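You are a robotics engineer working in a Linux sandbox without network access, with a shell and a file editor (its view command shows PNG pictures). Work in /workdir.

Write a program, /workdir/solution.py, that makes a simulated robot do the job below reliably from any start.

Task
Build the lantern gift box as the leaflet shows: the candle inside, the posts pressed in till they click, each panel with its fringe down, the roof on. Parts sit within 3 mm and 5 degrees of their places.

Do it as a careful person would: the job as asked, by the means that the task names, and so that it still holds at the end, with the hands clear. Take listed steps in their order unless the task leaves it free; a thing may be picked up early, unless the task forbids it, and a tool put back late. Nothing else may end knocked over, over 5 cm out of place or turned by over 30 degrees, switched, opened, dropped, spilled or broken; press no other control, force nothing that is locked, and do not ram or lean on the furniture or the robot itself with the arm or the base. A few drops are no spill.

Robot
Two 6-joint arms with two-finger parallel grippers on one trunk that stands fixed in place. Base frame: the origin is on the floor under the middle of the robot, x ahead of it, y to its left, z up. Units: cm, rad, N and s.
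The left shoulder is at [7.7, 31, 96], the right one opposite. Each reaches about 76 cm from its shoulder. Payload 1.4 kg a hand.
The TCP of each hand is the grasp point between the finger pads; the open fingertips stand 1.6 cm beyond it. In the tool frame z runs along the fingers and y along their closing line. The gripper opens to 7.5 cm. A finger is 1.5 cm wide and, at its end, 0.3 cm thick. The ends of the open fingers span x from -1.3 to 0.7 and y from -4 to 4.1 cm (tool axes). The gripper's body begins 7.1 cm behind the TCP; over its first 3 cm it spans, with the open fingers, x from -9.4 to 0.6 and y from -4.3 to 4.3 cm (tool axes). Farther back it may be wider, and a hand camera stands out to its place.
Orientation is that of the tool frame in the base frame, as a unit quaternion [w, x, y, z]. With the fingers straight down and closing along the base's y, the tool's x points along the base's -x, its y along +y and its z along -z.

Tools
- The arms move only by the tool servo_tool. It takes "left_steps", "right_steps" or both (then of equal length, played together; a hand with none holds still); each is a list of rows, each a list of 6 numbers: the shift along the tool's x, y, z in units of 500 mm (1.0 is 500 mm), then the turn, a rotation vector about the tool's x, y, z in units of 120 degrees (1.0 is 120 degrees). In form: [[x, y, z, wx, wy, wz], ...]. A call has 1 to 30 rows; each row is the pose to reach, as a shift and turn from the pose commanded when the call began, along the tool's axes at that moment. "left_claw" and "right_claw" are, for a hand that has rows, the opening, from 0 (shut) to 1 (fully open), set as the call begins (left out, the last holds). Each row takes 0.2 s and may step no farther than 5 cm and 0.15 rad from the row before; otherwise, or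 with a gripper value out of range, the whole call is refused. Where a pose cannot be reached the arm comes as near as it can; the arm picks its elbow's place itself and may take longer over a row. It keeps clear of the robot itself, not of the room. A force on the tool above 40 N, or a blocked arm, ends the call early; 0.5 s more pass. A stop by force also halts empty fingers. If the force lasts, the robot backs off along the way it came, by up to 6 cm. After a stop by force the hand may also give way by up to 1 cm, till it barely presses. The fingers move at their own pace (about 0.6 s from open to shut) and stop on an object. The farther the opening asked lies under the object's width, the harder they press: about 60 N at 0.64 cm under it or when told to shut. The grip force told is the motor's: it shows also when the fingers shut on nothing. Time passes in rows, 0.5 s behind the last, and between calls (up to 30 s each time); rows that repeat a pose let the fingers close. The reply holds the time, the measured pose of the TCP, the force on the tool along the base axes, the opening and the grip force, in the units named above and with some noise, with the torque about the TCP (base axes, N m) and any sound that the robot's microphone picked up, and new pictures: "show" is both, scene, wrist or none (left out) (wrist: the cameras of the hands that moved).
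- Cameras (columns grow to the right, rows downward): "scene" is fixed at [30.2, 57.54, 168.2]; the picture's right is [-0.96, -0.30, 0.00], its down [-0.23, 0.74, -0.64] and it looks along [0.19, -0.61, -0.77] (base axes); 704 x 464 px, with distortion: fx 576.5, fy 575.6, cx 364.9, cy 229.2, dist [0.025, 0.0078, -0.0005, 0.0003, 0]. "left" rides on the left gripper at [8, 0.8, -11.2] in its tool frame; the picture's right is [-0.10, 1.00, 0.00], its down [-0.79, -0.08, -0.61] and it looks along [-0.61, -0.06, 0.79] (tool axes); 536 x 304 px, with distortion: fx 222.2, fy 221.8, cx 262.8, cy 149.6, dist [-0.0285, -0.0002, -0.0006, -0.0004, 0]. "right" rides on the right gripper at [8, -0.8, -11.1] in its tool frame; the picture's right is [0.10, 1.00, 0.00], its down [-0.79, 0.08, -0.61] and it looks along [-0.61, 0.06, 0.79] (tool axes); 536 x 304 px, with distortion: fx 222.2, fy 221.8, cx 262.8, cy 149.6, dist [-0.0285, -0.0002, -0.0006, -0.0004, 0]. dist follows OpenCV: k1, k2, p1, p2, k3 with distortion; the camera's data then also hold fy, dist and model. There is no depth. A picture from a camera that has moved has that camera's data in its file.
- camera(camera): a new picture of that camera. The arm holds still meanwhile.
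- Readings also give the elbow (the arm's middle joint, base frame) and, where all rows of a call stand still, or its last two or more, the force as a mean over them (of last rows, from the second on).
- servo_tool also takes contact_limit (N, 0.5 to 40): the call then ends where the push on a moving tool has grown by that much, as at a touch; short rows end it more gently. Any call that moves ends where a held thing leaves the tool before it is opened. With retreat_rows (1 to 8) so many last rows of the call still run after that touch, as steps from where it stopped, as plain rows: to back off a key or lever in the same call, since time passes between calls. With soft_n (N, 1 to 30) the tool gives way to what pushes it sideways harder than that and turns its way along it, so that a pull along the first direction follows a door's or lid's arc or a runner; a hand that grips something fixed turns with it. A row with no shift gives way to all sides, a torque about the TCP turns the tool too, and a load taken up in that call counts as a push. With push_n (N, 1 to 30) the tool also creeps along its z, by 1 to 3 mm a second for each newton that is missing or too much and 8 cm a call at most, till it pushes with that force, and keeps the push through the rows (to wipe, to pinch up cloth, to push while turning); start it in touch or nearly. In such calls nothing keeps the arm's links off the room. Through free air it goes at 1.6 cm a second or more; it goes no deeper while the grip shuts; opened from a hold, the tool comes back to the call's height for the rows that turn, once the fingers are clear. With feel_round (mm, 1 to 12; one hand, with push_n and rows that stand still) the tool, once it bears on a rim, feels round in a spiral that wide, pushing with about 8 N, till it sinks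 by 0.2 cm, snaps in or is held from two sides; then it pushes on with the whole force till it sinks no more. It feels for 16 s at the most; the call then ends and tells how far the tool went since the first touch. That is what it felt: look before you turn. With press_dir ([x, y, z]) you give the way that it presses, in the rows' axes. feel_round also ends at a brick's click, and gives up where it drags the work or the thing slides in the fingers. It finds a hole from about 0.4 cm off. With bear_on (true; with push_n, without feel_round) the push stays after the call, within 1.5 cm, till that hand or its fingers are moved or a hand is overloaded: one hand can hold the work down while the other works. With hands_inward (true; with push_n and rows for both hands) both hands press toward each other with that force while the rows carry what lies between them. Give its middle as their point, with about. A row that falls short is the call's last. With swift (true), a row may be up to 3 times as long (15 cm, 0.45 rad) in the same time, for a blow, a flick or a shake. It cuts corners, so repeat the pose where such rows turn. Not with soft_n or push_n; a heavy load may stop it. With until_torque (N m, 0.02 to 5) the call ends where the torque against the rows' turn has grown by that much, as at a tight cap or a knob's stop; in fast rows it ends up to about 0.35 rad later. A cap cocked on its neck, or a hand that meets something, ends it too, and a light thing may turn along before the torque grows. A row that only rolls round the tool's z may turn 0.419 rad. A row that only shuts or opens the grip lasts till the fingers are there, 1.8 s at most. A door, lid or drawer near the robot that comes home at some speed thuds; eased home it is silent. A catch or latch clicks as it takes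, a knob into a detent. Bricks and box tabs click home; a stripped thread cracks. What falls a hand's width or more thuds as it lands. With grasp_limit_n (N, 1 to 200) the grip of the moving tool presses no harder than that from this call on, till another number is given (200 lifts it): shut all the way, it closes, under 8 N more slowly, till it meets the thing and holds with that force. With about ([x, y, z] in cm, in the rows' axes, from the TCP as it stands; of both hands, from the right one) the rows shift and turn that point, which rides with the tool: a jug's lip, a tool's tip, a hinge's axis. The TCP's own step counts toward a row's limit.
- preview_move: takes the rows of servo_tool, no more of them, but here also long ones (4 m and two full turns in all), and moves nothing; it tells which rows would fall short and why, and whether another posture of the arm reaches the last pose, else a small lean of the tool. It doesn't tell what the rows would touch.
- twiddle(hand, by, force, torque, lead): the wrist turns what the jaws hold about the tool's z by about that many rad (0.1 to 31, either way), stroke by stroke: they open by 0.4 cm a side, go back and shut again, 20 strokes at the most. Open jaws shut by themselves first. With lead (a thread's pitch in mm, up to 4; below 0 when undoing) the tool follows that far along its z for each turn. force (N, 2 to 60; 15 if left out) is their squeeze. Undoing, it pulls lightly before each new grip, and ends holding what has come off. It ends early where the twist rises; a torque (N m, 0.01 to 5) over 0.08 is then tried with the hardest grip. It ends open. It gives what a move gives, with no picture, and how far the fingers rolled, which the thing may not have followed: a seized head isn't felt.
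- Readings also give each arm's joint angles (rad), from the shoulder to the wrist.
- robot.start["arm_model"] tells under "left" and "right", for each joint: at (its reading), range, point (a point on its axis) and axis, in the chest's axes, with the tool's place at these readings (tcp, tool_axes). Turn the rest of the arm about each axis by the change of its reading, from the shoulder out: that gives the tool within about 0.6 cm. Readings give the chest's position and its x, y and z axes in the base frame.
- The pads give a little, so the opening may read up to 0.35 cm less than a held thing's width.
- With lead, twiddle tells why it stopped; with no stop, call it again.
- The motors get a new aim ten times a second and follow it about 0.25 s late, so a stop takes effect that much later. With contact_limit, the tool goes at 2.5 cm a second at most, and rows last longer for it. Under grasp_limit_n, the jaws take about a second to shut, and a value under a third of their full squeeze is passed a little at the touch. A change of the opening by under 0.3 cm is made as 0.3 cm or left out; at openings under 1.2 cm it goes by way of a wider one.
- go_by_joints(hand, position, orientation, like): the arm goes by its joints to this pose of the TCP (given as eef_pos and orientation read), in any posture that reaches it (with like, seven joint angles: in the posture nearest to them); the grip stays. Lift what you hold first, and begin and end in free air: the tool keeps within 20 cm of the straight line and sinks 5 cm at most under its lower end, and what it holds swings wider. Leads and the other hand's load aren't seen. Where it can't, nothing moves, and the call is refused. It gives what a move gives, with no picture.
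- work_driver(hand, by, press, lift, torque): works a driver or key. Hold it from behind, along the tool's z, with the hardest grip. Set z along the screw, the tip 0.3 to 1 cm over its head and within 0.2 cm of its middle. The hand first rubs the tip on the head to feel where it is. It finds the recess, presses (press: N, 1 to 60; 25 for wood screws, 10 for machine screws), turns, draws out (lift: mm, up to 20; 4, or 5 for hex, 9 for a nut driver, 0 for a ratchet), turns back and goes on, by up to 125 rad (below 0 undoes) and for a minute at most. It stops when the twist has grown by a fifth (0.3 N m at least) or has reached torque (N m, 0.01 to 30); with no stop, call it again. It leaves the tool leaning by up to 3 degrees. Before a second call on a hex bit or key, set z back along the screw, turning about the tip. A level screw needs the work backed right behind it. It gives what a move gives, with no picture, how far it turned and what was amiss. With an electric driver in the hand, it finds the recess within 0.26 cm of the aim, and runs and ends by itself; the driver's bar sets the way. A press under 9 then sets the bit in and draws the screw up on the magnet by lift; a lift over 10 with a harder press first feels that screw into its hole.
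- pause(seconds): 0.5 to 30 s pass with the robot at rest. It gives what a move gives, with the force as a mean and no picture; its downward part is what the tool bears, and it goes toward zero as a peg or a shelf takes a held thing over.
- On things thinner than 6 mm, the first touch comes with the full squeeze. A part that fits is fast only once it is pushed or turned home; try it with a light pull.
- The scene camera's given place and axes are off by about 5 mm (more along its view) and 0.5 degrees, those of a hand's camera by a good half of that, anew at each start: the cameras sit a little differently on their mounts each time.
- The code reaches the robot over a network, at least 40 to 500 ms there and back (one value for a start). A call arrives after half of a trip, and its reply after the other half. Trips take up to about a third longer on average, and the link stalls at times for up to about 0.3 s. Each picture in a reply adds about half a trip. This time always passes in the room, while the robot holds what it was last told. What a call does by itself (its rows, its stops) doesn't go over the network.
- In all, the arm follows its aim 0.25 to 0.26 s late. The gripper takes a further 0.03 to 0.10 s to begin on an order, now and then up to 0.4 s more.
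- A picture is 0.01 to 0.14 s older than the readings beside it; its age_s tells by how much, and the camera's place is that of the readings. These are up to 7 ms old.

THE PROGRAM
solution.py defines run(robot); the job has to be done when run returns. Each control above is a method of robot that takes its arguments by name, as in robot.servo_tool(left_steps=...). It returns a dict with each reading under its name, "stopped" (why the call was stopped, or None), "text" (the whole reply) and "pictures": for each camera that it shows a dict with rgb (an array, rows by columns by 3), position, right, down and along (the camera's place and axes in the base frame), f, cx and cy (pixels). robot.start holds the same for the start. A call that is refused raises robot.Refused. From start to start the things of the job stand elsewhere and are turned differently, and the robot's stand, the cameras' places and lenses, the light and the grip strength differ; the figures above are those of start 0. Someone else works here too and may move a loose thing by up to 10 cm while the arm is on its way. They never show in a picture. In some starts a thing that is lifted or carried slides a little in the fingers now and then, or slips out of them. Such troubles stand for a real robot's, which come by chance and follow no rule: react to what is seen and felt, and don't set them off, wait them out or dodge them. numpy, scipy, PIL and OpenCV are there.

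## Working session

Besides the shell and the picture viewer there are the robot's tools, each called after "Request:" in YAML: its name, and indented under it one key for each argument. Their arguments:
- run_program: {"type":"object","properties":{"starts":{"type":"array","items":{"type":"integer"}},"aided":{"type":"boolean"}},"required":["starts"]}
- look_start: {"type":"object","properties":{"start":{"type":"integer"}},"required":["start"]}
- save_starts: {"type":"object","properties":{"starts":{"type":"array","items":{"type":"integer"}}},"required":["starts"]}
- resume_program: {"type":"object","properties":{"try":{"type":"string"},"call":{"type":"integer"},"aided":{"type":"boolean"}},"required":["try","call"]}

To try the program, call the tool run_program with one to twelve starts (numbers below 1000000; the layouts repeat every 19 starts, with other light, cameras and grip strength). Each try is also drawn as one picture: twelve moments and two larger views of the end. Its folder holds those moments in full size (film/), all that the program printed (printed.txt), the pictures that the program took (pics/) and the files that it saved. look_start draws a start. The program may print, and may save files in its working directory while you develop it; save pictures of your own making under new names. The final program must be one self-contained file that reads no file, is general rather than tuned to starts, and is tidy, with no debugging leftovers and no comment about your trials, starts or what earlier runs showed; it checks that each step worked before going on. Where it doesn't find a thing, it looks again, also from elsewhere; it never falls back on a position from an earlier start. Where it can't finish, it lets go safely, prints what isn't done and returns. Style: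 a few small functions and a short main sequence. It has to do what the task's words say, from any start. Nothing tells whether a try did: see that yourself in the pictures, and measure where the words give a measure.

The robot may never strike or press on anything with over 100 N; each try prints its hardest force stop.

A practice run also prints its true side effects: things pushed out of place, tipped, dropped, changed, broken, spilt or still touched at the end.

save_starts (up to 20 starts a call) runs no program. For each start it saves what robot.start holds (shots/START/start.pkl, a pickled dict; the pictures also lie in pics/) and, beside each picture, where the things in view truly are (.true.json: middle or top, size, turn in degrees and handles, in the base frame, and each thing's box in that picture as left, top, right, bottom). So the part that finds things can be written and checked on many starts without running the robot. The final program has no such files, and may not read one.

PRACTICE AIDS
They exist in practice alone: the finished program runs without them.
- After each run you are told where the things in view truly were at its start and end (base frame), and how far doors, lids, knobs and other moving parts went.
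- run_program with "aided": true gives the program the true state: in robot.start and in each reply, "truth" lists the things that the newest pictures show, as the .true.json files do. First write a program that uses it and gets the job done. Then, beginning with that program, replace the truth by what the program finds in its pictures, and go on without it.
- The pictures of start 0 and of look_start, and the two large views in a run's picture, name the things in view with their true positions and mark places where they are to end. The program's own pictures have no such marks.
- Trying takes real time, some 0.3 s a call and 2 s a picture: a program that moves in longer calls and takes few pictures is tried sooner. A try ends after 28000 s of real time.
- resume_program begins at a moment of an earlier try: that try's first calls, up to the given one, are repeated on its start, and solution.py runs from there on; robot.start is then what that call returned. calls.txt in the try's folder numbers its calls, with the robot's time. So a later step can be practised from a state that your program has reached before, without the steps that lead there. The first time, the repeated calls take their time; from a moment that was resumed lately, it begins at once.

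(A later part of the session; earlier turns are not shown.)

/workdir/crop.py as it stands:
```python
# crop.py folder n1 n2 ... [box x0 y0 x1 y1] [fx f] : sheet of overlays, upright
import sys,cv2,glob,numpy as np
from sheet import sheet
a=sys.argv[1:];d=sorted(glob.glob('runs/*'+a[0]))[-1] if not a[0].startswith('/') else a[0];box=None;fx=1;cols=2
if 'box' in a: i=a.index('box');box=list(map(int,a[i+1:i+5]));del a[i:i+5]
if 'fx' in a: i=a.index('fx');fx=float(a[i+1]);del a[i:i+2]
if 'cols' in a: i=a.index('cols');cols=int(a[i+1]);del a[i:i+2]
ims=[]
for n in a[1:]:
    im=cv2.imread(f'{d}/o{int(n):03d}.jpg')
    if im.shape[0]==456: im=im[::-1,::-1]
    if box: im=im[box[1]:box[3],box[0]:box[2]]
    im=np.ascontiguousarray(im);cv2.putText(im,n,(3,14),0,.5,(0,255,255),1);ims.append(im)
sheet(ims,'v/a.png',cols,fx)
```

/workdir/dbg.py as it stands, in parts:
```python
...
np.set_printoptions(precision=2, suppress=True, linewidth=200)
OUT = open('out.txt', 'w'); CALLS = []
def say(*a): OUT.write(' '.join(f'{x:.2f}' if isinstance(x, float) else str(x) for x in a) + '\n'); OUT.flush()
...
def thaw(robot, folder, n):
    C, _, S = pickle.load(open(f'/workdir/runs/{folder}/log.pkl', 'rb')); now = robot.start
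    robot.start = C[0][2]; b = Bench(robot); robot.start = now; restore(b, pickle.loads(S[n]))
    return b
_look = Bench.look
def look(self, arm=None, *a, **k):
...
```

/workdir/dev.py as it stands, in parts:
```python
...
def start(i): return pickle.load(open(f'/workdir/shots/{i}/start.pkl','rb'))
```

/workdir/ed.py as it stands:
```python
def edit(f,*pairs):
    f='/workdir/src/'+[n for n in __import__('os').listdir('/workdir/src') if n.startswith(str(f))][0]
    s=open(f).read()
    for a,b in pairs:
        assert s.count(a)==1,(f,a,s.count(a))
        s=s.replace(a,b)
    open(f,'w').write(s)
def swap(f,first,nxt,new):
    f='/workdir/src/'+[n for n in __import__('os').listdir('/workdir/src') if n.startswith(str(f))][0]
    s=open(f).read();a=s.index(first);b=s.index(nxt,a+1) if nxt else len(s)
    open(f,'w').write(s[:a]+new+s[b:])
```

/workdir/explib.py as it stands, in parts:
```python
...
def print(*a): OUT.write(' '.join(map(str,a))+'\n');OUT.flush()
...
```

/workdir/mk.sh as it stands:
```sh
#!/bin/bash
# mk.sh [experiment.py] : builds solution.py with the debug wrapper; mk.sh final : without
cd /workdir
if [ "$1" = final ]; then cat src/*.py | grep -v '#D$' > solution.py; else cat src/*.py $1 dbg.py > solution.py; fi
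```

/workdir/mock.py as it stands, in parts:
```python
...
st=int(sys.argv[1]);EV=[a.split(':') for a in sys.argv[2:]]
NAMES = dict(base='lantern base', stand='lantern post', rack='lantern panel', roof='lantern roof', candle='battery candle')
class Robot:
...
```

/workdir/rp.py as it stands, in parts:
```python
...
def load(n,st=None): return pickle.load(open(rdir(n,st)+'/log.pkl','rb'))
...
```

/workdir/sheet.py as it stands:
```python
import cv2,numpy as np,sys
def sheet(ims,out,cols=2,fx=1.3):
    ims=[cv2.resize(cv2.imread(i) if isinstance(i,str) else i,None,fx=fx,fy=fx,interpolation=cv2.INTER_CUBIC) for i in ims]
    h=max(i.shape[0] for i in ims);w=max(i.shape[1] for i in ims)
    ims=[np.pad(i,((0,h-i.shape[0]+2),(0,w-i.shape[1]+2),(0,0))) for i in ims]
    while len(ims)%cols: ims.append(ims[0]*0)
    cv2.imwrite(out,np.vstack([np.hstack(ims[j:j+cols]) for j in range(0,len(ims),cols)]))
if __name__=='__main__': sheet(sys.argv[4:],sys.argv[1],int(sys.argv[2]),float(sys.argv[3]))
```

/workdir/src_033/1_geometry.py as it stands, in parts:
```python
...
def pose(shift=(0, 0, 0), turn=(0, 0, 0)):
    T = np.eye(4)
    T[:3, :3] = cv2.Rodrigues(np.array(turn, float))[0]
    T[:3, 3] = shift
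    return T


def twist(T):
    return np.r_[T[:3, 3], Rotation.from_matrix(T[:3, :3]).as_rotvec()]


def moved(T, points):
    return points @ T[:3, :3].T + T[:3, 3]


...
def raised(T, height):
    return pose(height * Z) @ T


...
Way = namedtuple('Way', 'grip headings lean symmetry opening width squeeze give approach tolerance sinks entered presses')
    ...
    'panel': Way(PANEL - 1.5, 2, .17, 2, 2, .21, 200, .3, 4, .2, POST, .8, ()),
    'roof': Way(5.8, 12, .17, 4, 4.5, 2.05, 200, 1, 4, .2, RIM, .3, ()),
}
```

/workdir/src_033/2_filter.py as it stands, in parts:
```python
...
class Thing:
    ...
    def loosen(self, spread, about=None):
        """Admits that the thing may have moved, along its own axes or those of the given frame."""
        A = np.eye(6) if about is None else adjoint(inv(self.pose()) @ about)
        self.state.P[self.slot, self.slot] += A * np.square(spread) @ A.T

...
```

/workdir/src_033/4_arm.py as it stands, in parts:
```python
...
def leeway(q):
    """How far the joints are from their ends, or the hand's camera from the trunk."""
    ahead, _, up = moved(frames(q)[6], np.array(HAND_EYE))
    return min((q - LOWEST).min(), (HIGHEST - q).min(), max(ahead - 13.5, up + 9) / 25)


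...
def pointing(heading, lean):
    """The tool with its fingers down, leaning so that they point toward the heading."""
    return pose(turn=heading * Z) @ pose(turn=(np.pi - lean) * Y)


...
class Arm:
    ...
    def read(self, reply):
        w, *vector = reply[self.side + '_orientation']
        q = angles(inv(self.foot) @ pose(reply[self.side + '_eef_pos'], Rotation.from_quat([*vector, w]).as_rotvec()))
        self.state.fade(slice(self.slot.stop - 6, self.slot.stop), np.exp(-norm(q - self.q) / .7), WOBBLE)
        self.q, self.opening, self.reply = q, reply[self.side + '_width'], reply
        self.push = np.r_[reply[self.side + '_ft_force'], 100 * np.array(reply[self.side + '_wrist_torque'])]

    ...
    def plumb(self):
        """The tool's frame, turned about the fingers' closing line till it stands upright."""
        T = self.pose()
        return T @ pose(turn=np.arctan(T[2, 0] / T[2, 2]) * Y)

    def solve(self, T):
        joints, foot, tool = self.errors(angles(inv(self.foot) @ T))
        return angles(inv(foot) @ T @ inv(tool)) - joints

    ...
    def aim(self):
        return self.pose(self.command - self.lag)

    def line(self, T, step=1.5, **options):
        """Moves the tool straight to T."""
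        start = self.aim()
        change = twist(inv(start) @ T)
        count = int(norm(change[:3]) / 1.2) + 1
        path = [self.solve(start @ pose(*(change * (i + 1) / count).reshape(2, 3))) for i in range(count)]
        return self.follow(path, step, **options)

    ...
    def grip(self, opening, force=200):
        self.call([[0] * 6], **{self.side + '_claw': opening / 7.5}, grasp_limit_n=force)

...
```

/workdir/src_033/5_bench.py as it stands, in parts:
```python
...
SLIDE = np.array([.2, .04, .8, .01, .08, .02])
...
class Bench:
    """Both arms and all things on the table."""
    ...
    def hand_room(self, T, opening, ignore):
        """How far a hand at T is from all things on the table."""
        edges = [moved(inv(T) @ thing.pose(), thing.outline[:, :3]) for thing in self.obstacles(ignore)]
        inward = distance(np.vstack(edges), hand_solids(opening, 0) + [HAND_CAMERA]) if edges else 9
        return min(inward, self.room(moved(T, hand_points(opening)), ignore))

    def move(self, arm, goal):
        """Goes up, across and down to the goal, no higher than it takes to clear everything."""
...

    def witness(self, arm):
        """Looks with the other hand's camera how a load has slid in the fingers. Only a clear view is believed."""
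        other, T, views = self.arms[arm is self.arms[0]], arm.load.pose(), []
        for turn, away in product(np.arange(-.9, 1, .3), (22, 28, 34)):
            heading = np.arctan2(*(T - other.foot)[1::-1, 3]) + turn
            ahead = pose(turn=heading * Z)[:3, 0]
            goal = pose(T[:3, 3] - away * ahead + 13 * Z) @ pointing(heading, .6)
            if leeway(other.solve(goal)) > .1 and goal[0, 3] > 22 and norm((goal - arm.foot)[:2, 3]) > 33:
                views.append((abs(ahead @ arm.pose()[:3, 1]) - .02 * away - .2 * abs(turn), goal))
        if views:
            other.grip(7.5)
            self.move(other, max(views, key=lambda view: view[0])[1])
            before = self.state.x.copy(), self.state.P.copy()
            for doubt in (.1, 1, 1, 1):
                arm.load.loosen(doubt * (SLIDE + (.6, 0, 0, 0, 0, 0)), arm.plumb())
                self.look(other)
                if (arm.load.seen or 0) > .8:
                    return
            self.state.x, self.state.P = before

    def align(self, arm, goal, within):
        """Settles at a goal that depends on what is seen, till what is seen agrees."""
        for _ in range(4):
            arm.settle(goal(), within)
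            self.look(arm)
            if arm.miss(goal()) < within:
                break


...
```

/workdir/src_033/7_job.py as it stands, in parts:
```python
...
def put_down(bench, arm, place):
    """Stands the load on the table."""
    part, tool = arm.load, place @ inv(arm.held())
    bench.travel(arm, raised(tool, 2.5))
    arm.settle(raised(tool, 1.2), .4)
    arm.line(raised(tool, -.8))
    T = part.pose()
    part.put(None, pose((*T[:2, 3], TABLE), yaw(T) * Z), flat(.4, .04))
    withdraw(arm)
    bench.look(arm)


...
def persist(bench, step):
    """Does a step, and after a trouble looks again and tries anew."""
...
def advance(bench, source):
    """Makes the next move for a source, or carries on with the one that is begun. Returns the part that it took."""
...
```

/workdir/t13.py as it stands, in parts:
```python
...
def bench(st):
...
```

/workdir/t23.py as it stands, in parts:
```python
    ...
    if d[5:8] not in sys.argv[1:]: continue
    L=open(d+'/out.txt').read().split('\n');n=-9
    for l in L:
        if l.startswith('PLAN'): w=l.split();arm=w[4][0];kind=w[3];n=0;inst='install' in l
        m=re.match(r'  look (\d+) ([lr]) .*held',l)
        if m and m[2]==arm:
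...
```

View /workdir/v/a.png

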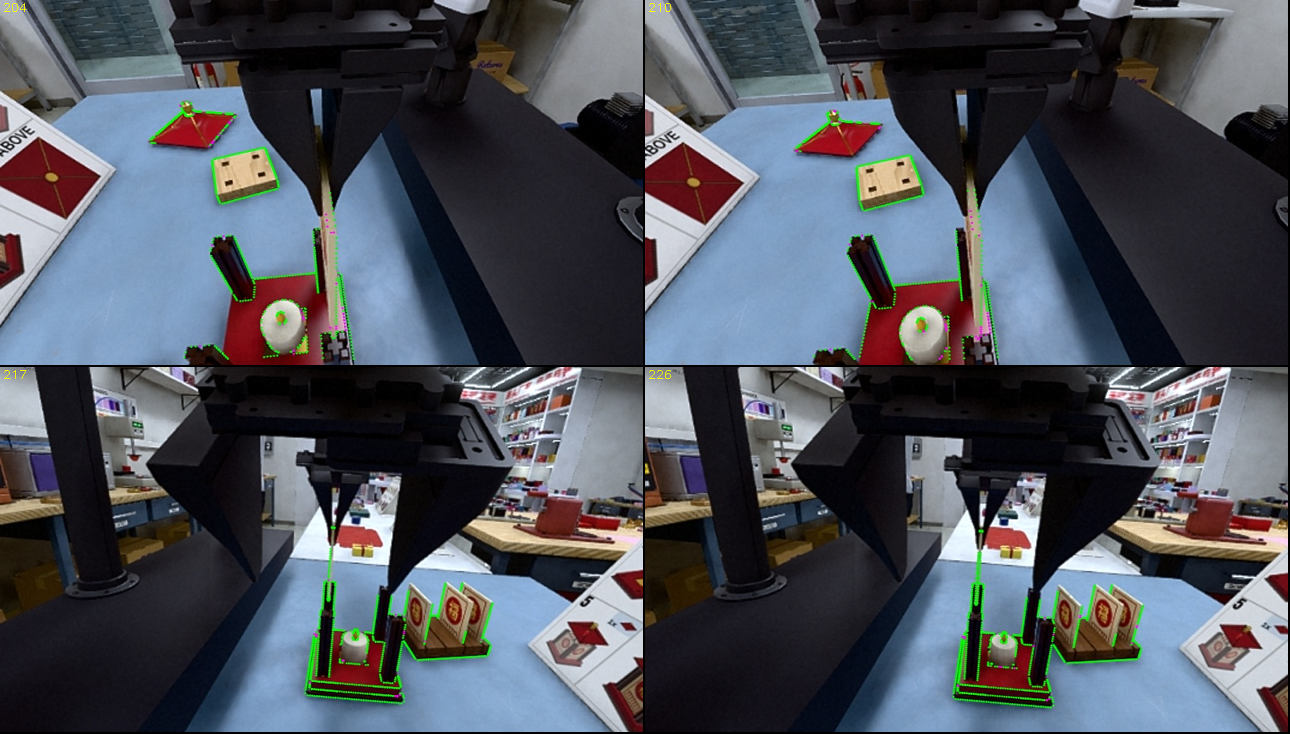

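```bash
cd /workdir && cat rp.py | head -30; cat > t24.py <<'EOF'
exec(open('rp.py').read())
class R: start=pickle.load(open('/workdir/shots/4/start.pkl','rb'))
b=Bench(R)
def views(other,arm,T,normal,turns_,aways,looks=(0,)):
    V=[]
    for turn,away,look in product(turns_,aways,looks):
        heading=np.arctan2(*(T-other.foot)[1::-1,3])+turn
        ahead=pose(turn=heading*Z)[:3,0]
        goal=pose(T[:3,3]-away*ahead+13*Z)@pointing(heading+look,.6)
        lw=leeway(other.solve(goal))
        if lw>.1 and goal[0,3]>22 and norm((goal-arm.foot)[:2,3])>33:
            V.append((abs(ahead@normal)-.02*away-.2*abs(turn),abs(ahead@normal),turn,away,look,lw))
    return np.round(max(V)[1:],2) if V else None
for bx,by in ((33,0),(37,0),(40,3),(34,-5),(36,10)):
  for nm,dx,dy,n in (('near',-4.6,0,X),('far',4.6,0,X),('left',0,4.6,Y),('right',0,-4.6,Y)):
    T=pose((bx+dx,by+dy,87.6));arm,other=b.arms
    print(bx,by,nm,views(other,arm,T,n,np.arange(-.9,1,.3),(22,28,34)),views(other,arm,T,n,np.arange(-.9,1.7,.15),(19,22,28,34)))
EOF
python3 t24.py
```

```text
import glob,pickle,sys
for f in sorted(glob.glob('/workdir/src/*.py')): exec(open(f).read())
np.set_printoptions(precision=2,suppress=True,linewidth=200)
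from sheet import sheet
def rdir(n,st=None): return sorted(glob.glob(f'/workdir/runs/{n:03d}_start'+('*' if st is None else str(st))))[0]
def load(n,st=None): return pickle.load(open(rdir(n,st)+'/log.pkl','rb'))
def tool(r,s):
    w,*v=r[s+'_orientation'];return pose(r[s+'_eef_pos'],Rotation.from_quat([*v,w]).as_rotvec())
def lags(C,s):
    foot=pose((6,30 if s=='left' else -30,96));T=tool(C[0][2],s)
    for i,(n,k,r) in enumerate(C):
        if s+'_steps' in k:
            T=T@pose(*(np.array(k[s+'_steps'][-1])*ROW_UNITS).reshape(2,3));q=angles(inv(foot)@tool(r,s));c=angles(inv(foot)@T)
            print(i,len(k[s+'_steps']),'q',(q*1000).round(),'lag',((c-q)*1000).round(),r[s+'_ft_force'])
33 0 near [ 0.04  0.6  22.    0.    0.2 ] [ 0.34  0.3  19.    0.    0.44]
33 0 far [ 0.49  0.3  22.    0.    0.52] [ 0.82 -0.15 19.    0.    0.64]
33 0 left [ 1.    0.6  22.    0.    0.35] [ 0.98  0.45 19.    0.    0.52]
33 0 right [ 0.98  0.6  22.    0.    0.19] [ 0.98  0.6  19.    0.    0.28]
37 0 near [ 0.41  0.3  22.    0.    0.42] [ 0.54  0.15 19.    0.    0.56]
37 0 far [ 0.76 -0.   22.    0.    0.66] [ 0.97 -0.45 19.    0.    0.56]
37 0 left [ 0.99  0.6  22.    0.    0.39] [ 0.99  0.6  19.    0.    0.45]
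37 0 right [ 0.96  0.6  22.    0.    0.27] [ 0.99  0.75 19.    0.    0.24]
40 3 near [ 0.42  0.3  22.    0.    0.54] [ 0.67  0.   19.    0.    0.67]
40 3 far [ 0.99 -0.6  22.    0.    0.43] [ 0.97 -0.45 19.    0.    0.6 ]
40 3 left [ 0.99  0.6  22.    0.    0.43] [ 0.99  0.6  19.    0.    0.47]
40 3 right [ 0.96  0.6  22.    0.    0.35] [ 0.96  0.6  19.    0.    0.42]
34 -5 near None [ 0.3   0.45 19.    0.    0.26]
34 -5 far [ 0.58  0.3  22.    0.    0.45] [ 0.79  0.   19.    0.    0.6 ]
34 -5 left [ 0.99  0.6  22.    0.    0.28] [ 0.99  0.6  19.    0.    0.36]
34 -5 right [ 0.94  0.6  22.    0.    0.11] [ 0.98  0.75 19.    0.    0.13]
36 10 near [ 0.26  0.3  22.    0.    0.6 ] [ 0.4   0.15 19.    0.    0.7 ]
36 10 far [ 0.65 -0.   22.    0.    0.73] [ 0.85 -0.3  19.    0.    0.7 ]
36 10 left [ 0.96  0.3  22.    0.    0.68] [ 0.99  0.45 19.    0.    0.6 ]
36 10 right [ 0.99  0.6  22.    0.    0.39] [ 0.97  0.45 19.    0.    0.56]
```

```bash
cd /workdir && cat > t25.py <<'EOF'
# misses per panel by side, with est-true error at the first hover
exec(open('rp.py').read())
import re,collections
rows=[]
for d in sorted(glob.glob('runs/0[3-9]*_start*')):
    if d[5:8] not in sys.argv[1:]: continue
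    C,S,_=pickle.load(open(d+'/log.pkl','rb'));S={s[0]:s for s in S}
    txt=open(d+'/out.txt').read()
    for blk in txt.split('PLAN')[1:]:
        h=blk.split('\n')[0]
        if 'panel' not in h or 'install' not in h or 'hover' not in blk: continue
        n=int(re.findall(r'look (\d+)',blk.split('hover')[0])[-1]);k=blk.count('hover')
        _,cam,arms,T=S[n];P=[t[1] for t in T if t[3]][0];B=[t[1] for t in T if t[0]=='base'][0]
        tr=C[n][2].get('truth') or [];tr=tr.get('things',[]) if isinstance(tr,dict) else tr
        mid=moved(P,Z*4.85);c=min([t for t in tr if t['name']=='lantern panel'],key=lambda t:norm(t['centre']-mid),default=None);b=[t for t in tr if t['name']=='lantern base']
        v=mid-B[:3,3];side=('far' if v[0]>0 else 'near') if abs(v[0])>abs(v[1]) else ('left' if v[1]>0 else 'right')
        e=np.full(3,np.nan)
        if c and b: e=P[:3,:3].T@(v-(np.array(c['centre'])-b[0]['centre']+(0,0,1.2)))
        held=re.findall(r'held \[(.*?)\]',blk.split('hover')[0])[-1].split()
        dn=np.array(re.findall(r'down \[(.*?)\]',blk)[0].split(),float)
        rows.append((d[5:].replace('_start','/'),side,k,e,c and c['tilt'],float(held[4]),dn,n))
for s in ('near','far','left','right'):
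    print(s,sorted(collections.Counter(r[2] for r in rows if r[1]==s).items()))
for r in rows:
    if r[2]>1: print(r[0],r[7],r[1],r[2],'err',r[3],'tilt',r[4],'pivot',r[5],'down',r[6][:3])
E=np.array([r[3] for r in rows if r[2]==1]);print('ok: err mean',np.nanmean(E,0),'sd',np.nanstd(E,0))
EOF
python3 t25.py 031 032 033 034
```

```text
near [(1, 39), (2, 2), (3, 2), (4, 2), (5, 1), (9, 1)]
far [(1, 40), (2, 4), (3, 1), (5, 1)]
left [(1, 38), (2, 8)]
right [(1, 41), (2, 4), (4, 1)]
031/192 215 right 2 err [-0.01 -0.02  0.01] tilt 0 pivot 0.01 down [ 0.3  -0.06  9.66]
031/192 281 left 2 err [0.06 0.   0.01] tilt 0 pivot -0.03 down [ 0.21 -0.14  9.75]
031/193 197 left 2 err [0.01 0.03 0.48] tilt 1 pivot 0.02 down [ 0.25 -0.01  9.96]
031/193 232 near 2 err [ 0.05 -0.02 -0.02] tilt 0 pivot -0.13 down [-0.08 -0.07  9.61]
031/195 230 near 4 err [-0.07  0.07  0.94] tilt 2 pivot -0.06 down [ 0.11  0.07 10.38]
031/198 243 right 4 err [ 0.08  0.09 -0.05] tilt 0 pivot -0.21 down [ 0.19 -0.33  9.88]
032/199 194 left 2 err [0.02 0.07 0.01] tilt 0 pivot -0.21 down [-0.02  0.03  8.37]
032/201 244 far 3 err [ 0.08  0.06 -0.02] tilt 0 pivot -0.15 down [ 0.06 -0.08  8.01]
032/205 261 near 5 err [ 0.01 -0.12  0.21] tilt 2 pivot 1.4 down [0.04 0.1  9.77]
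032/206 279 far 5 err [0.2  0.07 0.47] tilt 3 pivot -2.35 down [ 0.16 -0.06 10.05]
032/207 236 near 2 err [ 0.1 -0.  -0.1] tilt 0 pivot 0.02 down [0.34 0.12 9.57]
033/216 285 right 2 err [ 0.1  -0.13 -0.12] tilt 0 pivot -0.16 down [0.02 0.01 9.72]
033/217 204 left 2 err [0.03 0.   0.2 ] tilt 1 pivot -2.33 down [-0.01 -0.05  8.42]
033/221 222 near 3 err [ 0.12  0.09 -0.1 ] tilt 0 pivot -0.09 down [-0.15  0.03  9.56]
033/224 204 near 3 err [-0.05 -0.12 -0.18] tilt 2 pivot -0.74 down [ 0.21 -0.05  9.47]
033/224 276 far 2 err [ 0.02 -0.03 -0.08] tilt 0 pivot -0.1 down [0.04 0.13 9.87]
034/227 221 right 2 err [-0.02  0.03  0.03] tilt 0 pivot 0.05 down [ 0.2  -0.13  9.7 ]
034/227 278 left 2 err [0.04 0.06 0.1 ] tilt 0 pivot 0.15 down [ 0.15 -0.12  9.68]
034/228 258 right 2 err [-0.08  0.01  0.23] tilt 0 pivot -1.96 down [ 0.21 -0.03  9.89]
034/228 306 far 2 err [ 0.06 -0.03 -0.14] tilt 0 pivot 0.01 down [-0.04 -0.05  9.66]
034/230 210 near 9 err [-0.22 -0.05 -0.26] tilt 3 pivot 3.22 down [0.02 0.05 9.29]
034/230 367 far 2 err [ 0.01 -0.1   0.02] tilt 0 pivot -0.01 down [0.34 0.   9.64]
034/230 411 left 2 err [-0.02  0.05 -0.05] tilt 0 pivot -0.09 down [ 0.25 -0.11  9.68]
034/231 276 far 2 err [0.   0.04 0.  ] tilt 0 pivot -0.13 down [-0.12 -0.05  9.64]
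034/233 261 near 4 err [-0.04  0.08  0.41] tilt 3 pivot -0.19 down [0.22 0.01 9.89]
034/236 183 left 2 err [ 0.01 -0.03  0.07] tilt 1 pivot -0.08 down [-0.06 -0.03  8.19]
034/237 221 left 2 err [-0.04  0.06  0.03] tilt 0 pivot -0.02 down [-0.19  0.08  9.66]
ok: err mean [ 0.05 -0.01  0.01] sd [0.09 0.06 0.11]
```

```bash
cd /workdir && cat > /tmp/p.py <<'EOF'
import sys; sys.path.insert(0,'/workdir')
from ed import *
swap(5,"    def witness(self, arm):","    def align(",'''    def showings(self, arm, other):
        """How well the other hand's camera would see a load from the side, with the poses of both hands."""
        T, shows = arm.load.pose(), [(0, arm.aim())]
        unrolled = T @ pose(2 * Z, arm.q[5] * Z) @ inv(arm.held())
        if leeway(arm.solve(unrolled)) > .05 and self.hand_room(unrolled, arm.opening, ()) > 2:
            shows.append((.25, unrolled))
        for turn, away, (cost, shown) in product(np.arange(-.9, 1, .3), (22, 28, 34), shows):
            heading = np.arctan2(*(T - other.foot)[1::-1, 3]) + turn
            ahead = pose(turn=heading * Z)[:3, 0]
            goal = pose(T[:3, 3] - away * ahead + 13 * Z) @ pointing(heading, .6)
            if leeway(other.solve(goal)) > .1 and goal[0, 3] > 22 and norm((goal - arm.foot)[:2, 3]) > 33:
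                yield abs(ahead @ shown[:3, 1]) - .02 * away - .2 * abs(turn) - cost, shown, goal

    def witness(self, arm):
        """Looks with the other hand's camera how a load has slid in the fingers. Only a clear view is believed."""
        other, start = self.arms[arm is self.arms[0]], arm.aim()
        _, shown, goal = max(self.showings(arm, other), key=lambda showing: showing[0], default=(0, None, None))
        if goal is None:
            return
        self.move(arm, shown)
        self.look(arm)
        other.grip(7.5)
        self.move(other, goal)
        before = self.state.x.copy(), self.state.P.copy()
        for doubt in (.1, 1, 1, 1):
            arm.load.loosen(doubt * (SLIDE + (.6, 0, 0, 0, 0, 0)), arm.plumb())
            self.look(other)
            if (arm.load.seen or 0) > .8:
                break
        else:
            self.state.x, self.state.P = before
        self.move(arm, start)

''')
EOF
python3 /tmp/p.py
cat > t24.py <<'EOF'
exec(open('rp.py').read())
exec(open('dbg.py').read().split("_look = Bench.look")[0].replace("OUT = open('out.txt', 'w')","OUT=sys.stdout"))
class R: start=None
for f,n in (('034_start230',212),('034_start233',263),('033_start224',206),('032_start206',281),('034_start227',223),('034_start228',260),('034_start235',100)):
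    S=pickle.load(open(f'runs/{f}/log.pkl','rb'))[2]
    n=min(k for k in S if k>=n)
    b=thaw(R,f,n);arm=[a for a in b.arms if a.load]
    if not arm: continue
    arm=arm[0];other=b.arms[arm is b.arms[0]]
    V=list(b.showings(arm,other))
    if not V: print(f,None);continue
    s,shown,goal=max(V,key=lambda v:v[0]);ah=goal[:3,2]*(1,1,0);ah/=norm(ah)
    print(f,arm.side,arm.load.kind,'face %.2f'%abs(ah@shown[:3,1]),'swung %.2f'%norm(twist(inv(arm.aim())@shown)[3:]),goal[:3,3],shown[:3,3])
EOF
python3 t24.py
python3 - <<'EOF'
exec(open('/workdir/rp.py').read())
for run,st,ns in ((34,237,range(294,303)),):
    C,S,_=load(run,st);S={s[0]:s for s in S}
    for n in ns:
        r=C[n][2];tr=r.get('truth') or [];tr=tr.get('things',[]) if isinstance(tr,dict) else tr
        ro=[t for t in tr if t['name']=='lantern roof']
        print(n,r['right_eef_pos'],r['right_ft_force'],r['right_width'],ro and (ro[0]['centre'],ro[0]['tilt']),n in S and ([t[1][:3,3] for t in S[n][3] if t[0]=='roof'],S[n][2][1][1][:3,3]))
EOF
python3 crop.py 034_start237 298 300 304 cols 3 box 250 100 600 456 fx 1.2
```

```text
034_start230 left panel face 0.62 swung 0.64 [ 27.94 -20.72  98.72] [28.34  1.37 96.26]
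034_start233 left panel face 0.58 swung 0.57 [ 27.19 -22.09  99.33] [27.86 -0.06 96.43]
033_start224 left panel face 0.89 swung 0.67 [ 22.79 -20.41  98.9 ] [31.5  -0.13 96.56]
032_start206 left panel face 0.77 swung 0.00 [ 23.88 -14.18  99.49] [40.3   0.2  92.36]
034_start227 left panel face 0.96 swung 0.00 [ 28.82 -27.4   99.18] [34.93 -6.18 92.84]
034_start228 left panel face 0.96 swung 0.00 [ 30.52 -25.77  99.36] [36.4  -4.62 93.9 ]
294 [57.71, -39.71, 83.27] [-2.8, 0.6, -0.5] 4.5 ([57.1, -39.7, 77.5], 0) ([array([ 57.74, -41.09,  74.  ])], array([ 58.14, -41.28,  83.45]))
295 [57.6, -39.27, 83.69] [-0.2, 0.9, 0.6] 4.5 ([57.1, -39.7, 77.5], 0) False
296 [57.51, -39.48, 83.88] [0.2, 0.9, 0.2] 4.5 ([57.1, -39.7, 77.5], 0) False
297 [57.27, -39.55, 83.73] [-0.9, 0.4, 0.7] 4.5 ([57.1, -39.7, 77.5], 0) False
298 [57.27, -39.55, 83.73] [0.1, -0.1, 0.4] 4.5 ([57.1, -39.7, 77.5], 0) ([array([ 57.73, -41.12,  74.  ])], array([ 57.73, -41.02,  83.88]))
299 [57.26, -39.82, 79.68] [4.3, -0.9, -0.1] 4.5 ([57.1, -39.7, 77.5], 0) False
300 [57.25, -39.81, 79.64] [-0.1, -0.1, -0.2] 4.5 ([57.1, -39.7, 77.5], 0) ([array([ 57.71, -41.11,  74.  ])], array([ 57.72, -41.27,  79.8 ]))
301 [57.46, -39.63, 79.93] [-3.3, -0.3, 0.4] 2.9 ([57.2, -39.8, 77.5], 0) False
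302 [57.39, -39.61, 79.68] [0.5, -0.1, -0.8] 4.39 ([57.2, -39.8, 77.5], 0) False
```

View /workdir/v/a.png

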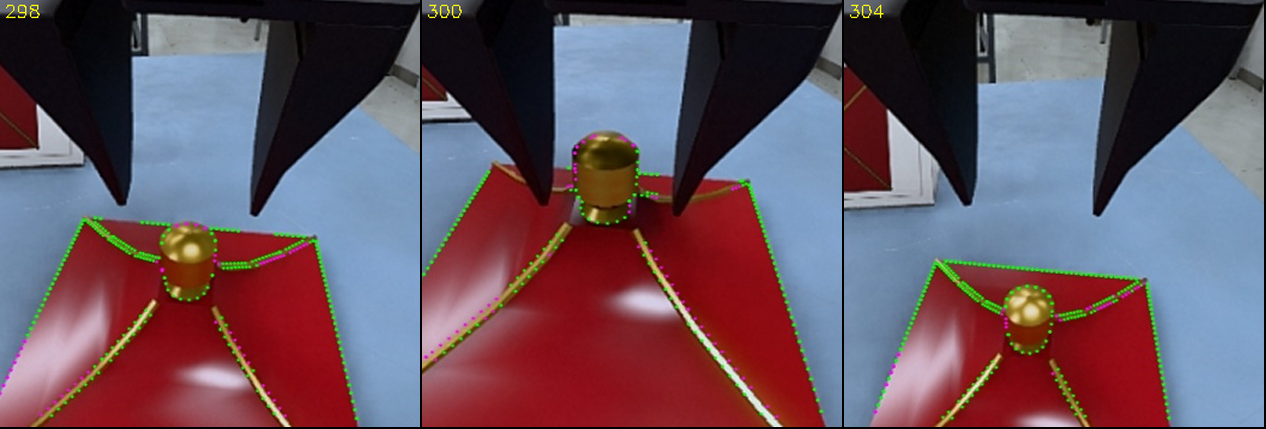

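```bash
cd /workdir && grep -h "took roof" runs/03[1-4]_*/out.txt | tr -d '[]' | awk '{printf "%s/%s ",$3,$6}'; echo; python3 - <<'EOF'
exec(open('/workdir/rp.py').read())
C,S,_=load(34,227)
for n in range(28,39):
    r=C[n][2];tr=r.get('truth') or [];tr=tr.get('things',[]) if isinstance(tr,dict) else tr
    ro=[t for t in tr if t['name']=='lantern base']
    print(n,len(C[n][1].get('right_steps',[])),r['right_eef_pos'],r['right_ft_force'],r['right_width'],ro and (ro[0]['centre'],ro[0]['tilt']))
import re
F=[]
for d in sorted(glob.glob('runs/03[1-4]_*')):
    C,S,_=pickle.load(open(d+'/log.pkl','rb'))
    for m in re.finditer(r'PLAN (\d+) \S+ (\w+) (\w+) .* carry',open(d+'/out.txt').read()):
        n,k,s=int(m[1]),m[2],m[3];shut=False
        for i in range(n+1,n+30):
            c=C[i][1].get(s+'_claw')
            if c==0: shut=True
            elif c and shut: F.append((k[:2],round(C[i-1][2][s+'_ft_force'][2])));break
for k in ('ba','ca','ro'): print(k,sorted(f for a,f in F if a==k))
EOF
```

```text
2.11/0.36 2.10/0.02 2.11/0.18 2.08/-0.05 2.09/0.01 2.08/0.01 2.10/-0.12 2.09/0.02 2.10/0.13 2.09/0.32 2.11/0.25 2.08/-0.02 2.11/0.07 2.09/0.3 2.08/-0.13 0.00/0.19 2.08/0.35 2.09/0.07 2.08/-0.22 2.11/0.3 2.09/0.33 2.10/0.14 2.10/-0.04 2.09/0.29 2.12/-0.01 2.09/0.03 2.09/0.18 2.08/0.07 2.11/0.17 2.11/0.14 2.07/0.29 2.10/-0.13 2.10/0.22 2.08/0.13 2.09/-0.17 2.09/0.35 2.08/0.26 2.11/0.02 2.08/0.07 2.08/0.06 2.09/0.11 2.10/0.58 2.05/0.41 2.09/0.17 2.07/0.29 2.09/0.35 2.10/0.26 2.10/0.13 2.07/-0.1 2.90/0.21 2.10/0.31 2.10/0.06 
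28 4 [66.03, -2.65, 78.89] [-1.5, -0.4, -1.6] 4.06 ([66.8, -7.6, 75.2], 0)
29 1 [66.03, -2.68, 78.89] [0.7, 0.0, -2.0] 4.06 ([66.8, -7.6, 75.2], 0)
30 30 [30.46, -2.4, 80.74] [-0.4, -0.2, -1.8] 4.06 ([35.0, -3.2, 77.4], 3)
31 1 [30.36, -2.42, 79.35] [-1.4, -0.3, -0.9] 4.06 ([34.9, -3.3, 76.0], 3)
32 7 [30.69, -1.88, 78.51] [-0.6, 0.1, -0.1] 4.06 ([35.4, -2.7, 75.3], 1)
33 7 [30.89, -1.63, 78.6] [-0.6, 0.4, -0.7] 4.06 ([35.5, -2.2, 75.3], 1)
34 7 [31.11, -1.56, 78.73] [0.2, 1.0, -1.6] 4.06 ([35.7, -2.2, 75.5], 1)
35 2 [31.05, -1.44, 78.37] [-0.4, -0.8, 1.0] 4.06 ([35.8, -2.1, 75.2], 0)
36 1 [30.93, -1.43, 78.39] [0.9, -0.2, -0.4] 5.98 ([35.8, -2.1, 75.2], 0)
37 3 [30.86, -1.4, 81.92] [0.5, -0.5, -0.8] 5.98 ([35.8, -2.1, 75.2], 0)
38 1 [30.87, -1.4, 81.91] [-0.4, -0.5, 0.5] 5.98 ([35.8, -2.1, 75.2], 0)
ba [0, 0, 0, 1, 1, 2, 2, 2, 2, 2, 2, 2, 2, 2, 2, 3, 3, 3, 3, 3, 3, 3, 3, 3, 3, 4, 4, 4, 4, 4, 4, 4, 4, 4, 4, 4, 4, 4, 5, 5, 5, 5, 5, 5, 5, 5, 5, 6, 6, 7, 7, 7, 8]
ca [5, 6, 6, 7, 7, 7, 7, 8]
ro [4, 7, 9, 10]
```

```bash
cd /workdir && cat > /tmp/p.py <<'EOF'
import sys; sys.path.insert(0,'/workdir')
from ed import *
edit(1,("'roof': Way(5.8,","'roof': Way(6.1,"))
edit(7,("    arm.line(raised(tool, -.8))\n","    arm.line(raised(tool, -.8), contact_limit=12)\n"))
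EOF
python3 /tmp/p.py; ./mk.sh; cat e.py; python3 mock.py 2 2>&1 | tail -n 3
```

```text
RESUME = [('028_start161', 28)]
def thawed(robot):
    import pickle
    for folder, n in RESUME:
        if abs(pickle.load(open(f'/workdir/runs/{folder}/log.pkl', 'rb'))[0][n - 2][2]['clock'] - robot.start.get('clock', 0)) < 30: break
    global Bench
    Bench = _Bench
    return thaw(robot, folder, n)
def build(bench):
    for kind in ('base', *ORDER):
        if kind == 'base' or bench.left(getattr(bench, kind)): finish(bench, getattr(bench, kind))
_run0 = run
def run(robot):
    global Bench, _Bench
    _Bench, Bench = Bench, thawed
    _run0(robot)
16 base r10 carry|33 candle l10 install|55 post r15 install|78 post r15 install|99 post r15 install|121 post r15 install|142 panel l15 drag|158 panel l10 install|178 panel l10 install|198 panel l30 install|218 panel l10 drag|231 panel l25 install|251 roof r15 install|
The lantern is built.
2 [] installed 10 calls 275
```

```bash
cd /workdir && cat > e.py <<'EOF'

RESUME = [('034_start230', 210), ('034_start233', 261), ('032_start205', 261), ('031_start195', 230)]
def thawed(robot):
    import pickle
    def gap(f, n):
        r = pickle.load(open(f'/workdir/runs/{f}/log.pkl', 'rb'))[0][n][2]
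        return abs(r['clock'] - robot.start.get('clock', 0)) + 20 * norm(np.subtract(r['left_eef_pos'], robot.start['left_eef_pos']))
    folder, n = min(RESUME, key=lambda a: gap(*a))
    global Bench
    Bench = _Bench
    return thaw(robot, folder, n)
def build(bench):
    persist(bench, lambda: advance(bench, bench.rack))
_run0 = run
def run(robot):
    global Bench, _Bench
    _Bench, Bench = Bench, thawed
    _run0(robot)
EOF
./mk.sh e.py; sed -n 208,213p runs/034_start230/calls.txt | cut -c1-150; python3 -c "
import pickle
C=pickle.load(open('runs/034_start230/log.pkl','rb'))[0]
print([(n,C[n][2].get('clock')) for n in range(208,213)])"
```

```text
208 540.4 s servo_tool
209 542.6 s servo_tool
210 543.7 s servo_tool
211 546.8 s servo_tool
212 547.9 s servo_tool
213 549.9 s servo_tool
[(208, 540.4), (209, 542.6), (210, 543.7), (211, 546.8), (212, 547.9)]
```

Request:
resume_program:
  try: "034_start230"
  call: 210
  aided: true

```text
start 230: the program ran to its end; ended at 608 s after 24 calls; force stops 0; side effects: none; picture: runs/035_start230/film.png
truly, at the start (base frame, cm): lantern base middle [52.3, -7.2, 75.2], turned -86.0 degrees; battery candle middle [43.7, 11.1, 76.8], turned -104.0 degrees; lantern panel middle [52.1, 11.5, 79.6], turned -79.0 degrees; lantern panel middle [55.7, 12.2, 79.6], turned -79.0 degrees; lantern panel middle [59.3, 12.9, 79.6], turned -79.0 degrees; lantern panel middle [63.0, 13.6, 79.6], turned -79.0 degrees; lantern roof middle [55.7, -43.5, 77.5], turned -15.0 degrees; lantern post middle [38.8, -23.8, 80.5], turned -73.0 degrees; lantern post middle [44.1, -22.2, 80.5], turned -73.0 degrees; lantern post middle [40.4, -29.2, 80.5], turned -73.0 degrees; lantern post middle [45.7, -27.6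, 80.5], turned -73.0 degrees; post stand middle [42.2, -25.7, 75.1], turned -73.0 degrees; yellow gift soap middle [39.0, 61.5, 75.6], turned 0.0 degrees; red gift tray right inner wall middle [37.0, 71.7, 74.1], turned to 0.0 degrees (shut 90.0, open 0.0); red gift tray right wall top middle [37.0, 74.5, 74.1], turned to 0.0 degrees (shut 90.0, open 0.0); red gift tray right front ear middle [27.4, 77.0, 74.1], turned to 0.0 degrees (shut 90.0, open 0.0)
truly, at the end (base frame, cm): lantern base middle [33.5, 2.0, 75.2], turned 1.0 degrees; battery candle middle [33.5, 1.9, 78.5], turned 121.0 degrees; lantern panel middle [45.0, 10.0, 79.7], turned -79.0 degrees; lantern panel middle [29.0, 1.9, 81.2], turned -89.0 degrees; lantern panel middle [52.4, 11.6, 79.6], turned -79.0 degrees; lantern panel middle [56.0, 12.3, 79.6], turned -79.0 degrees; lantern roof middle [55.7, -43.5, 77.5], turned -15.0 degrees; lantern post middle [38.2, -2.5, 80.7], turned -89.0 degrees; lantern post middle [38.1, 6.6, 80.7], turned 1.0 degrees; lantern post middle [29.0, -2.7, 80.7], turned 1.0 degrees; lantern post middle [28.9, 6.5, 80.7], turned 2.0 degrees; post stand middle [41.9, -25.8, 75.1], turned -73.0 degrees
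truly, parts that move: red gift tray right inner wall turns from 90 (shut) to 0 (open) degrees: 0 at the start, 0 to 0 on the way, 0 at the end; red gift tray right wall top turns from 90 (shut) to 0 (open) degrees: 0 at the start, 0 to 0 on the way, 0 at the end; red gift tray right front ear turns from 90 (shut) to 0 (open) degrees: 0 at the start, 0 to 0 on the way, 0 at the end; red gift tray right outer wall turns from 90 (shut) to 0 (open) degrees: 0 at the start, 0 to 0 on the way, 0 at the end; red gift tray right back ear turns from 90 (shut) to 0 (open) degrees: 0 at the start, 0 to 0 on the way, 0 at the end
The lantern is built.
```

Request:
resume_program:
  try: "034_start233"
  call: 261
  aided: true

```text
start 233: the program ran to its end; ended at 621 s after 38 calls; force stops 0; side effects: none; picture: runs/036_start233/film.png
truly, at the start (base frame, cm): lantern base middle [62.2, 24.2, 75.2], turned -20.0 degrees; battery candle middle [61.4, 47.9, 76.8], turned -128.0 degrees; lantern panel middle [38.4, 43.7, 79.6], turned -108.0 degrees; lantern panel middle [41.9, 42.5, 79.6], turned -108.0 degrees; lantern panel middle [45.4, 41.4, 79.6], turned -108.0 degrees; lantern panel middle [49.0, 40.2, 79.6], turned -108.0 degrees; lantern roof middle [48.1, -13.7, 77.5], turned -105.0 degrees; lantern post middle [34.9, 18.5, 80.5], turned -93.0 degrees; lantern post middle [40.5, 18.2, 80.5], turned -93.0 degrees; lantern post middle [34.7, 12.9, 80.5], turned -93.0 degrees; lantern post middle [40.3, 12.7, 80.5], turned -93.0 degrees; panel rack middle [43.7, 41.9, 75.2], turned -108.0 degrees; post stand middle [37.6, 15.6, 75.1], turned -93.0 degrees
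truly, at the end (base frame, cm): lantern base middle [32.5, -0.4, 75.2], turned -89.0 degrees; battery candle middle [32.4, -0.4, 78.5], turned -121.0 degrees; lantern panel middle [37.1, -0.3, 81.2], turned 91.0 degrees; lantern panel middle [32.4, 4.2, 81.2], turned -178.0 degrees; lantern panel middle [27.9, -0.5, 81.2], turned 91.0 degrees; lantern panel middle [48.8, 40.3, 79.6], turned -107.0 degrees; lantern roof middle [48.1, -13.7, 77.5], turned -105.0 degrees; lantern post middle [27.8, 4.1, 80.7], turned -178.0 degrees; lantern post middle [37.2, -4.9, 80.7], turned -178.0 degrees; lantern post middle [37.0, 4.3, 80.7], turned 1.0 degrees; lantern post middle [28.0, -5.1, 80.7], turned -178.0 degrees; panel rack middle [43.5, 42.0, 75.2], turned -107.0 degrees
The panel missed its seat.
The lantern is built.
```

Request:
resume_program:
  try: "032_start205"
  call: 261
  aided: true

```text
start 205: the program ran to its end; ended at 597 s after 22 calls; force stops 0; side effects: none; picture: runs/037_start205/film.png
truly, at the start (base frame, cm): lantern base middle [51.7, 7.8, 75.2], turned 112.0 degrees; battery candle middle [54.2, 41.5, 76.8], turned -39.0 degrees; lantern panel middle [39.7, 24.6, 79.6], turned -75.0 degrees; lantern panel middle [43.3, 25.5, 79.6], turned -75.0 degrees; lantern panel middle [46.9, 26.5, 79.6], turned -75.0 degrees; lantern panel middle [50.5, 27.5, 79.6], turned -75.0 degrees; lantern roof middle [34.4, -23.1, 77.5], turned -25.0 degrees; lantern post middle [52.7, -8.1, 80.5], turned -63.0 degrees; lantern post middle [57.7, -5.5, 80.5], turned -63.0 degrees; lantern post middle [55.3, -13.1, 80.5], turned -63.0 degrees; lantern post middle [60.3, -10.5, 80.5], turned -63.0 degrees; panel rack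 middle [45.1, 26.0, 75.2], turned -75.0 degrees; post stand middle [56.5, -9.3, 75.1], turned -63.0 degrees
truly, at the end (base frame, cm): lantern base middle [35.3, -0.6, 75.2], turned 90.0 degrees; battery candle middle [35.3, -0.5, 78.5], turned -147.0 degrees; lantern panel middle [35.4, 4.0, 81.2], turned 0.0 degrees; lantern panel middle [30.8, -0.6, 81.2], turned -90.0 degrees; lantern panel middle [46.7, 26.5, 79.6], turned -75.0 degrees; lantern panel middle [50.3, 27.4, 79.6], turned -75.0 degrees; lantern roof middle [34.4, -23.1, 77.5], turned -25.0 degrees; lantern post middle [39.9, 4.1, 80.7], turned 1.0 degrees; lantern post middle [40.0, -5.1, 80.7], turned 0.0 degrees; lantern post middle [30.7, 4.0, 80.7], turned 0.0 degrees; lantern post middle [30.8, -5.2, 80.7], turned 0.0 degrees; panel rack middle [45.0, 26.0, 75.2], turned -75.0 degrees
The lantern is built.
```

```bash
cd /workdir && for r in 035_start230 036_start233 037_start205; do grep -E "look|hover|down|end" runs/$r/out.txt | cut -c1-130 | head -14; echo; done; python3 crop.py 035_start230 $(grep -E "look [0-9]+ r" runs/035_start230/out.txt | head -1 | awk '{print $2}') cols 1 fx 0.9
```

```text
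  look 2 l ba0.92 st1.00 ro0.80 pa0.69 held [ 0.16 -0.01  0.11  0.01  3.17  0.27]
  look 4 l ba0.93 ra0.84 pa0.90 held [ 0.05 -0.01 -0.2   0.12 -1.01  0.21]
  look 8 r ba0.96 ra0.96 pa0.84 held [ 0.07  0.01 -0.34  0.13 -1.02  0.08]
  look 11 l ba0.91 st1.00 ro0.95 pa0.80 held [ 0.09  0.01 -0.36  0.19 -1.1   0.06]
  look 13 l ba0.92 st1.00 ro0.95 pa0.84 held [ 0.09  0.01 -0.36  0.21 -1.16  0.05]
  hover [ 0.04 -0.06 10.41  0.18  0.26  0.21] aim [0. 0.] drift [0. 0.]
  down [0.03 0.06 8.52 0.26 0.01 0.37]
  look 16 l ba0.89 st1.00 ra0.61 ro0.94 held [ 0.09  0.01 -0.36  0.21 -1.17  0.05]
  end [-0.    0.06  0.37  0.45 -0.14 -0.16]
  look 19 l ba0.91 st1.00 ra0.97 ro0.86
  look 24 s ba0.93 st0.98 ra0.91 ro0.93

  look 2 l ba0.88 ro0.93 pa0.86 held [ 0.11  0.01  0.33  0.07 -3.28  0.01]
  look 6 l ba0.84 ro0.90 pa0.83 held [ 0.12  0.01  0.35  0.05 -3.48 -0.06]
  hover [-0.04  0.08 10.56 -0.03 -0.09  0.26] aim [0. 0.] drift [0. 0.]
  down [0.   0.04 8.44 0.22 0.32 0.2 ]
  look 9 l ba0.85 ro0.83 pa0.88 held [ 0.15  0.02  0.31  0.15 -3.65  0.04]
  end [-0.06  0.07  0.57 -0.04  0.55  0.14]
  look 12 l ba0.85 ro0.89 pa0.96 held [ 0.16  0.03  0.27  0.18 -3.9  -0.09]
  look 16 r ba0.89 ra1.00 ro0.81 pa0.98 held [ 0.11  0.    0.71  0.16 -3.56  0.09]
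  look 20 l ba0.86 ro0.93 pa0.82 held [ 0.11  0.    0.68  0.18 -3.81  0.05]
  look 24 l ba0.84 ro0.92 pa0.82 held [ 0.11  0.01  0.67  0.19 -4.02  0.04]
  look 27 l ba0.84 ro0.93 pa0.91 held [ 0.12  0.01  0.67  0.18 -4.16  0.02]
  hover [ 0.06  0.03 10.59  0.32 -0.07 -0.32] aim [0. 0.] drift [0.   0.03]
  down [ 0.11  0.05  8.36  0.32 -0.06 -0.34]
  look 30 l ba0.83 ro0.87 held [ 0.12  0.01  0.67  0.18 -4.16  0.02]

  look 2 l ba0.90 st0.95 ro0.96 pa0.69 held [ 0.15 -0.    0.39  0.44  0.47  0.12]
  look 4 l ba0.86 st0.98 ro0.86 pa0.87 held [ 0.22 -0.01  0.48  0.3  -0.31  0.23]
  look 8 r ba0.90 st1.00 ra0.93 pa0.97 held [ 0.14 -0.01  0.57  0.27 -0.74  0.22]
  look 11 l ba0.87 st0.99 ro0.99 pa0.66 held [ 0.15 -0.01  0.58  0.27 -0.78  0.23]
  hover [ 0.08  0.02 10.66  0.09 -0.06 -0.36] aim [0. 0.] drift [0. 0.]
  down [-0.07 -0.04  8.33 -0.09  0.1   0.04]
  look 14 l ba0.81 st0.99 ro0.95 held [ 0.15 -0.01  0.58  0.27 -0.77  0.23]
  end [ 0.01  0.04  0.31  0.37 -0.03  0.07]
  look 17 l ba0.87 st0.99 ro0.97
  look 22 s ba0.86 st0.89 ra0.99 ro0.94
```

View /workdir/v/a.png

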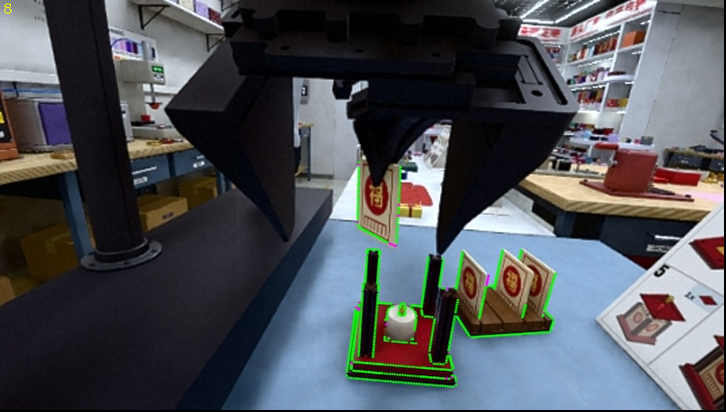

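```bash
cd /workdir && ./mk.sh && grep -c RESUME solution.py
```

```text
0
```

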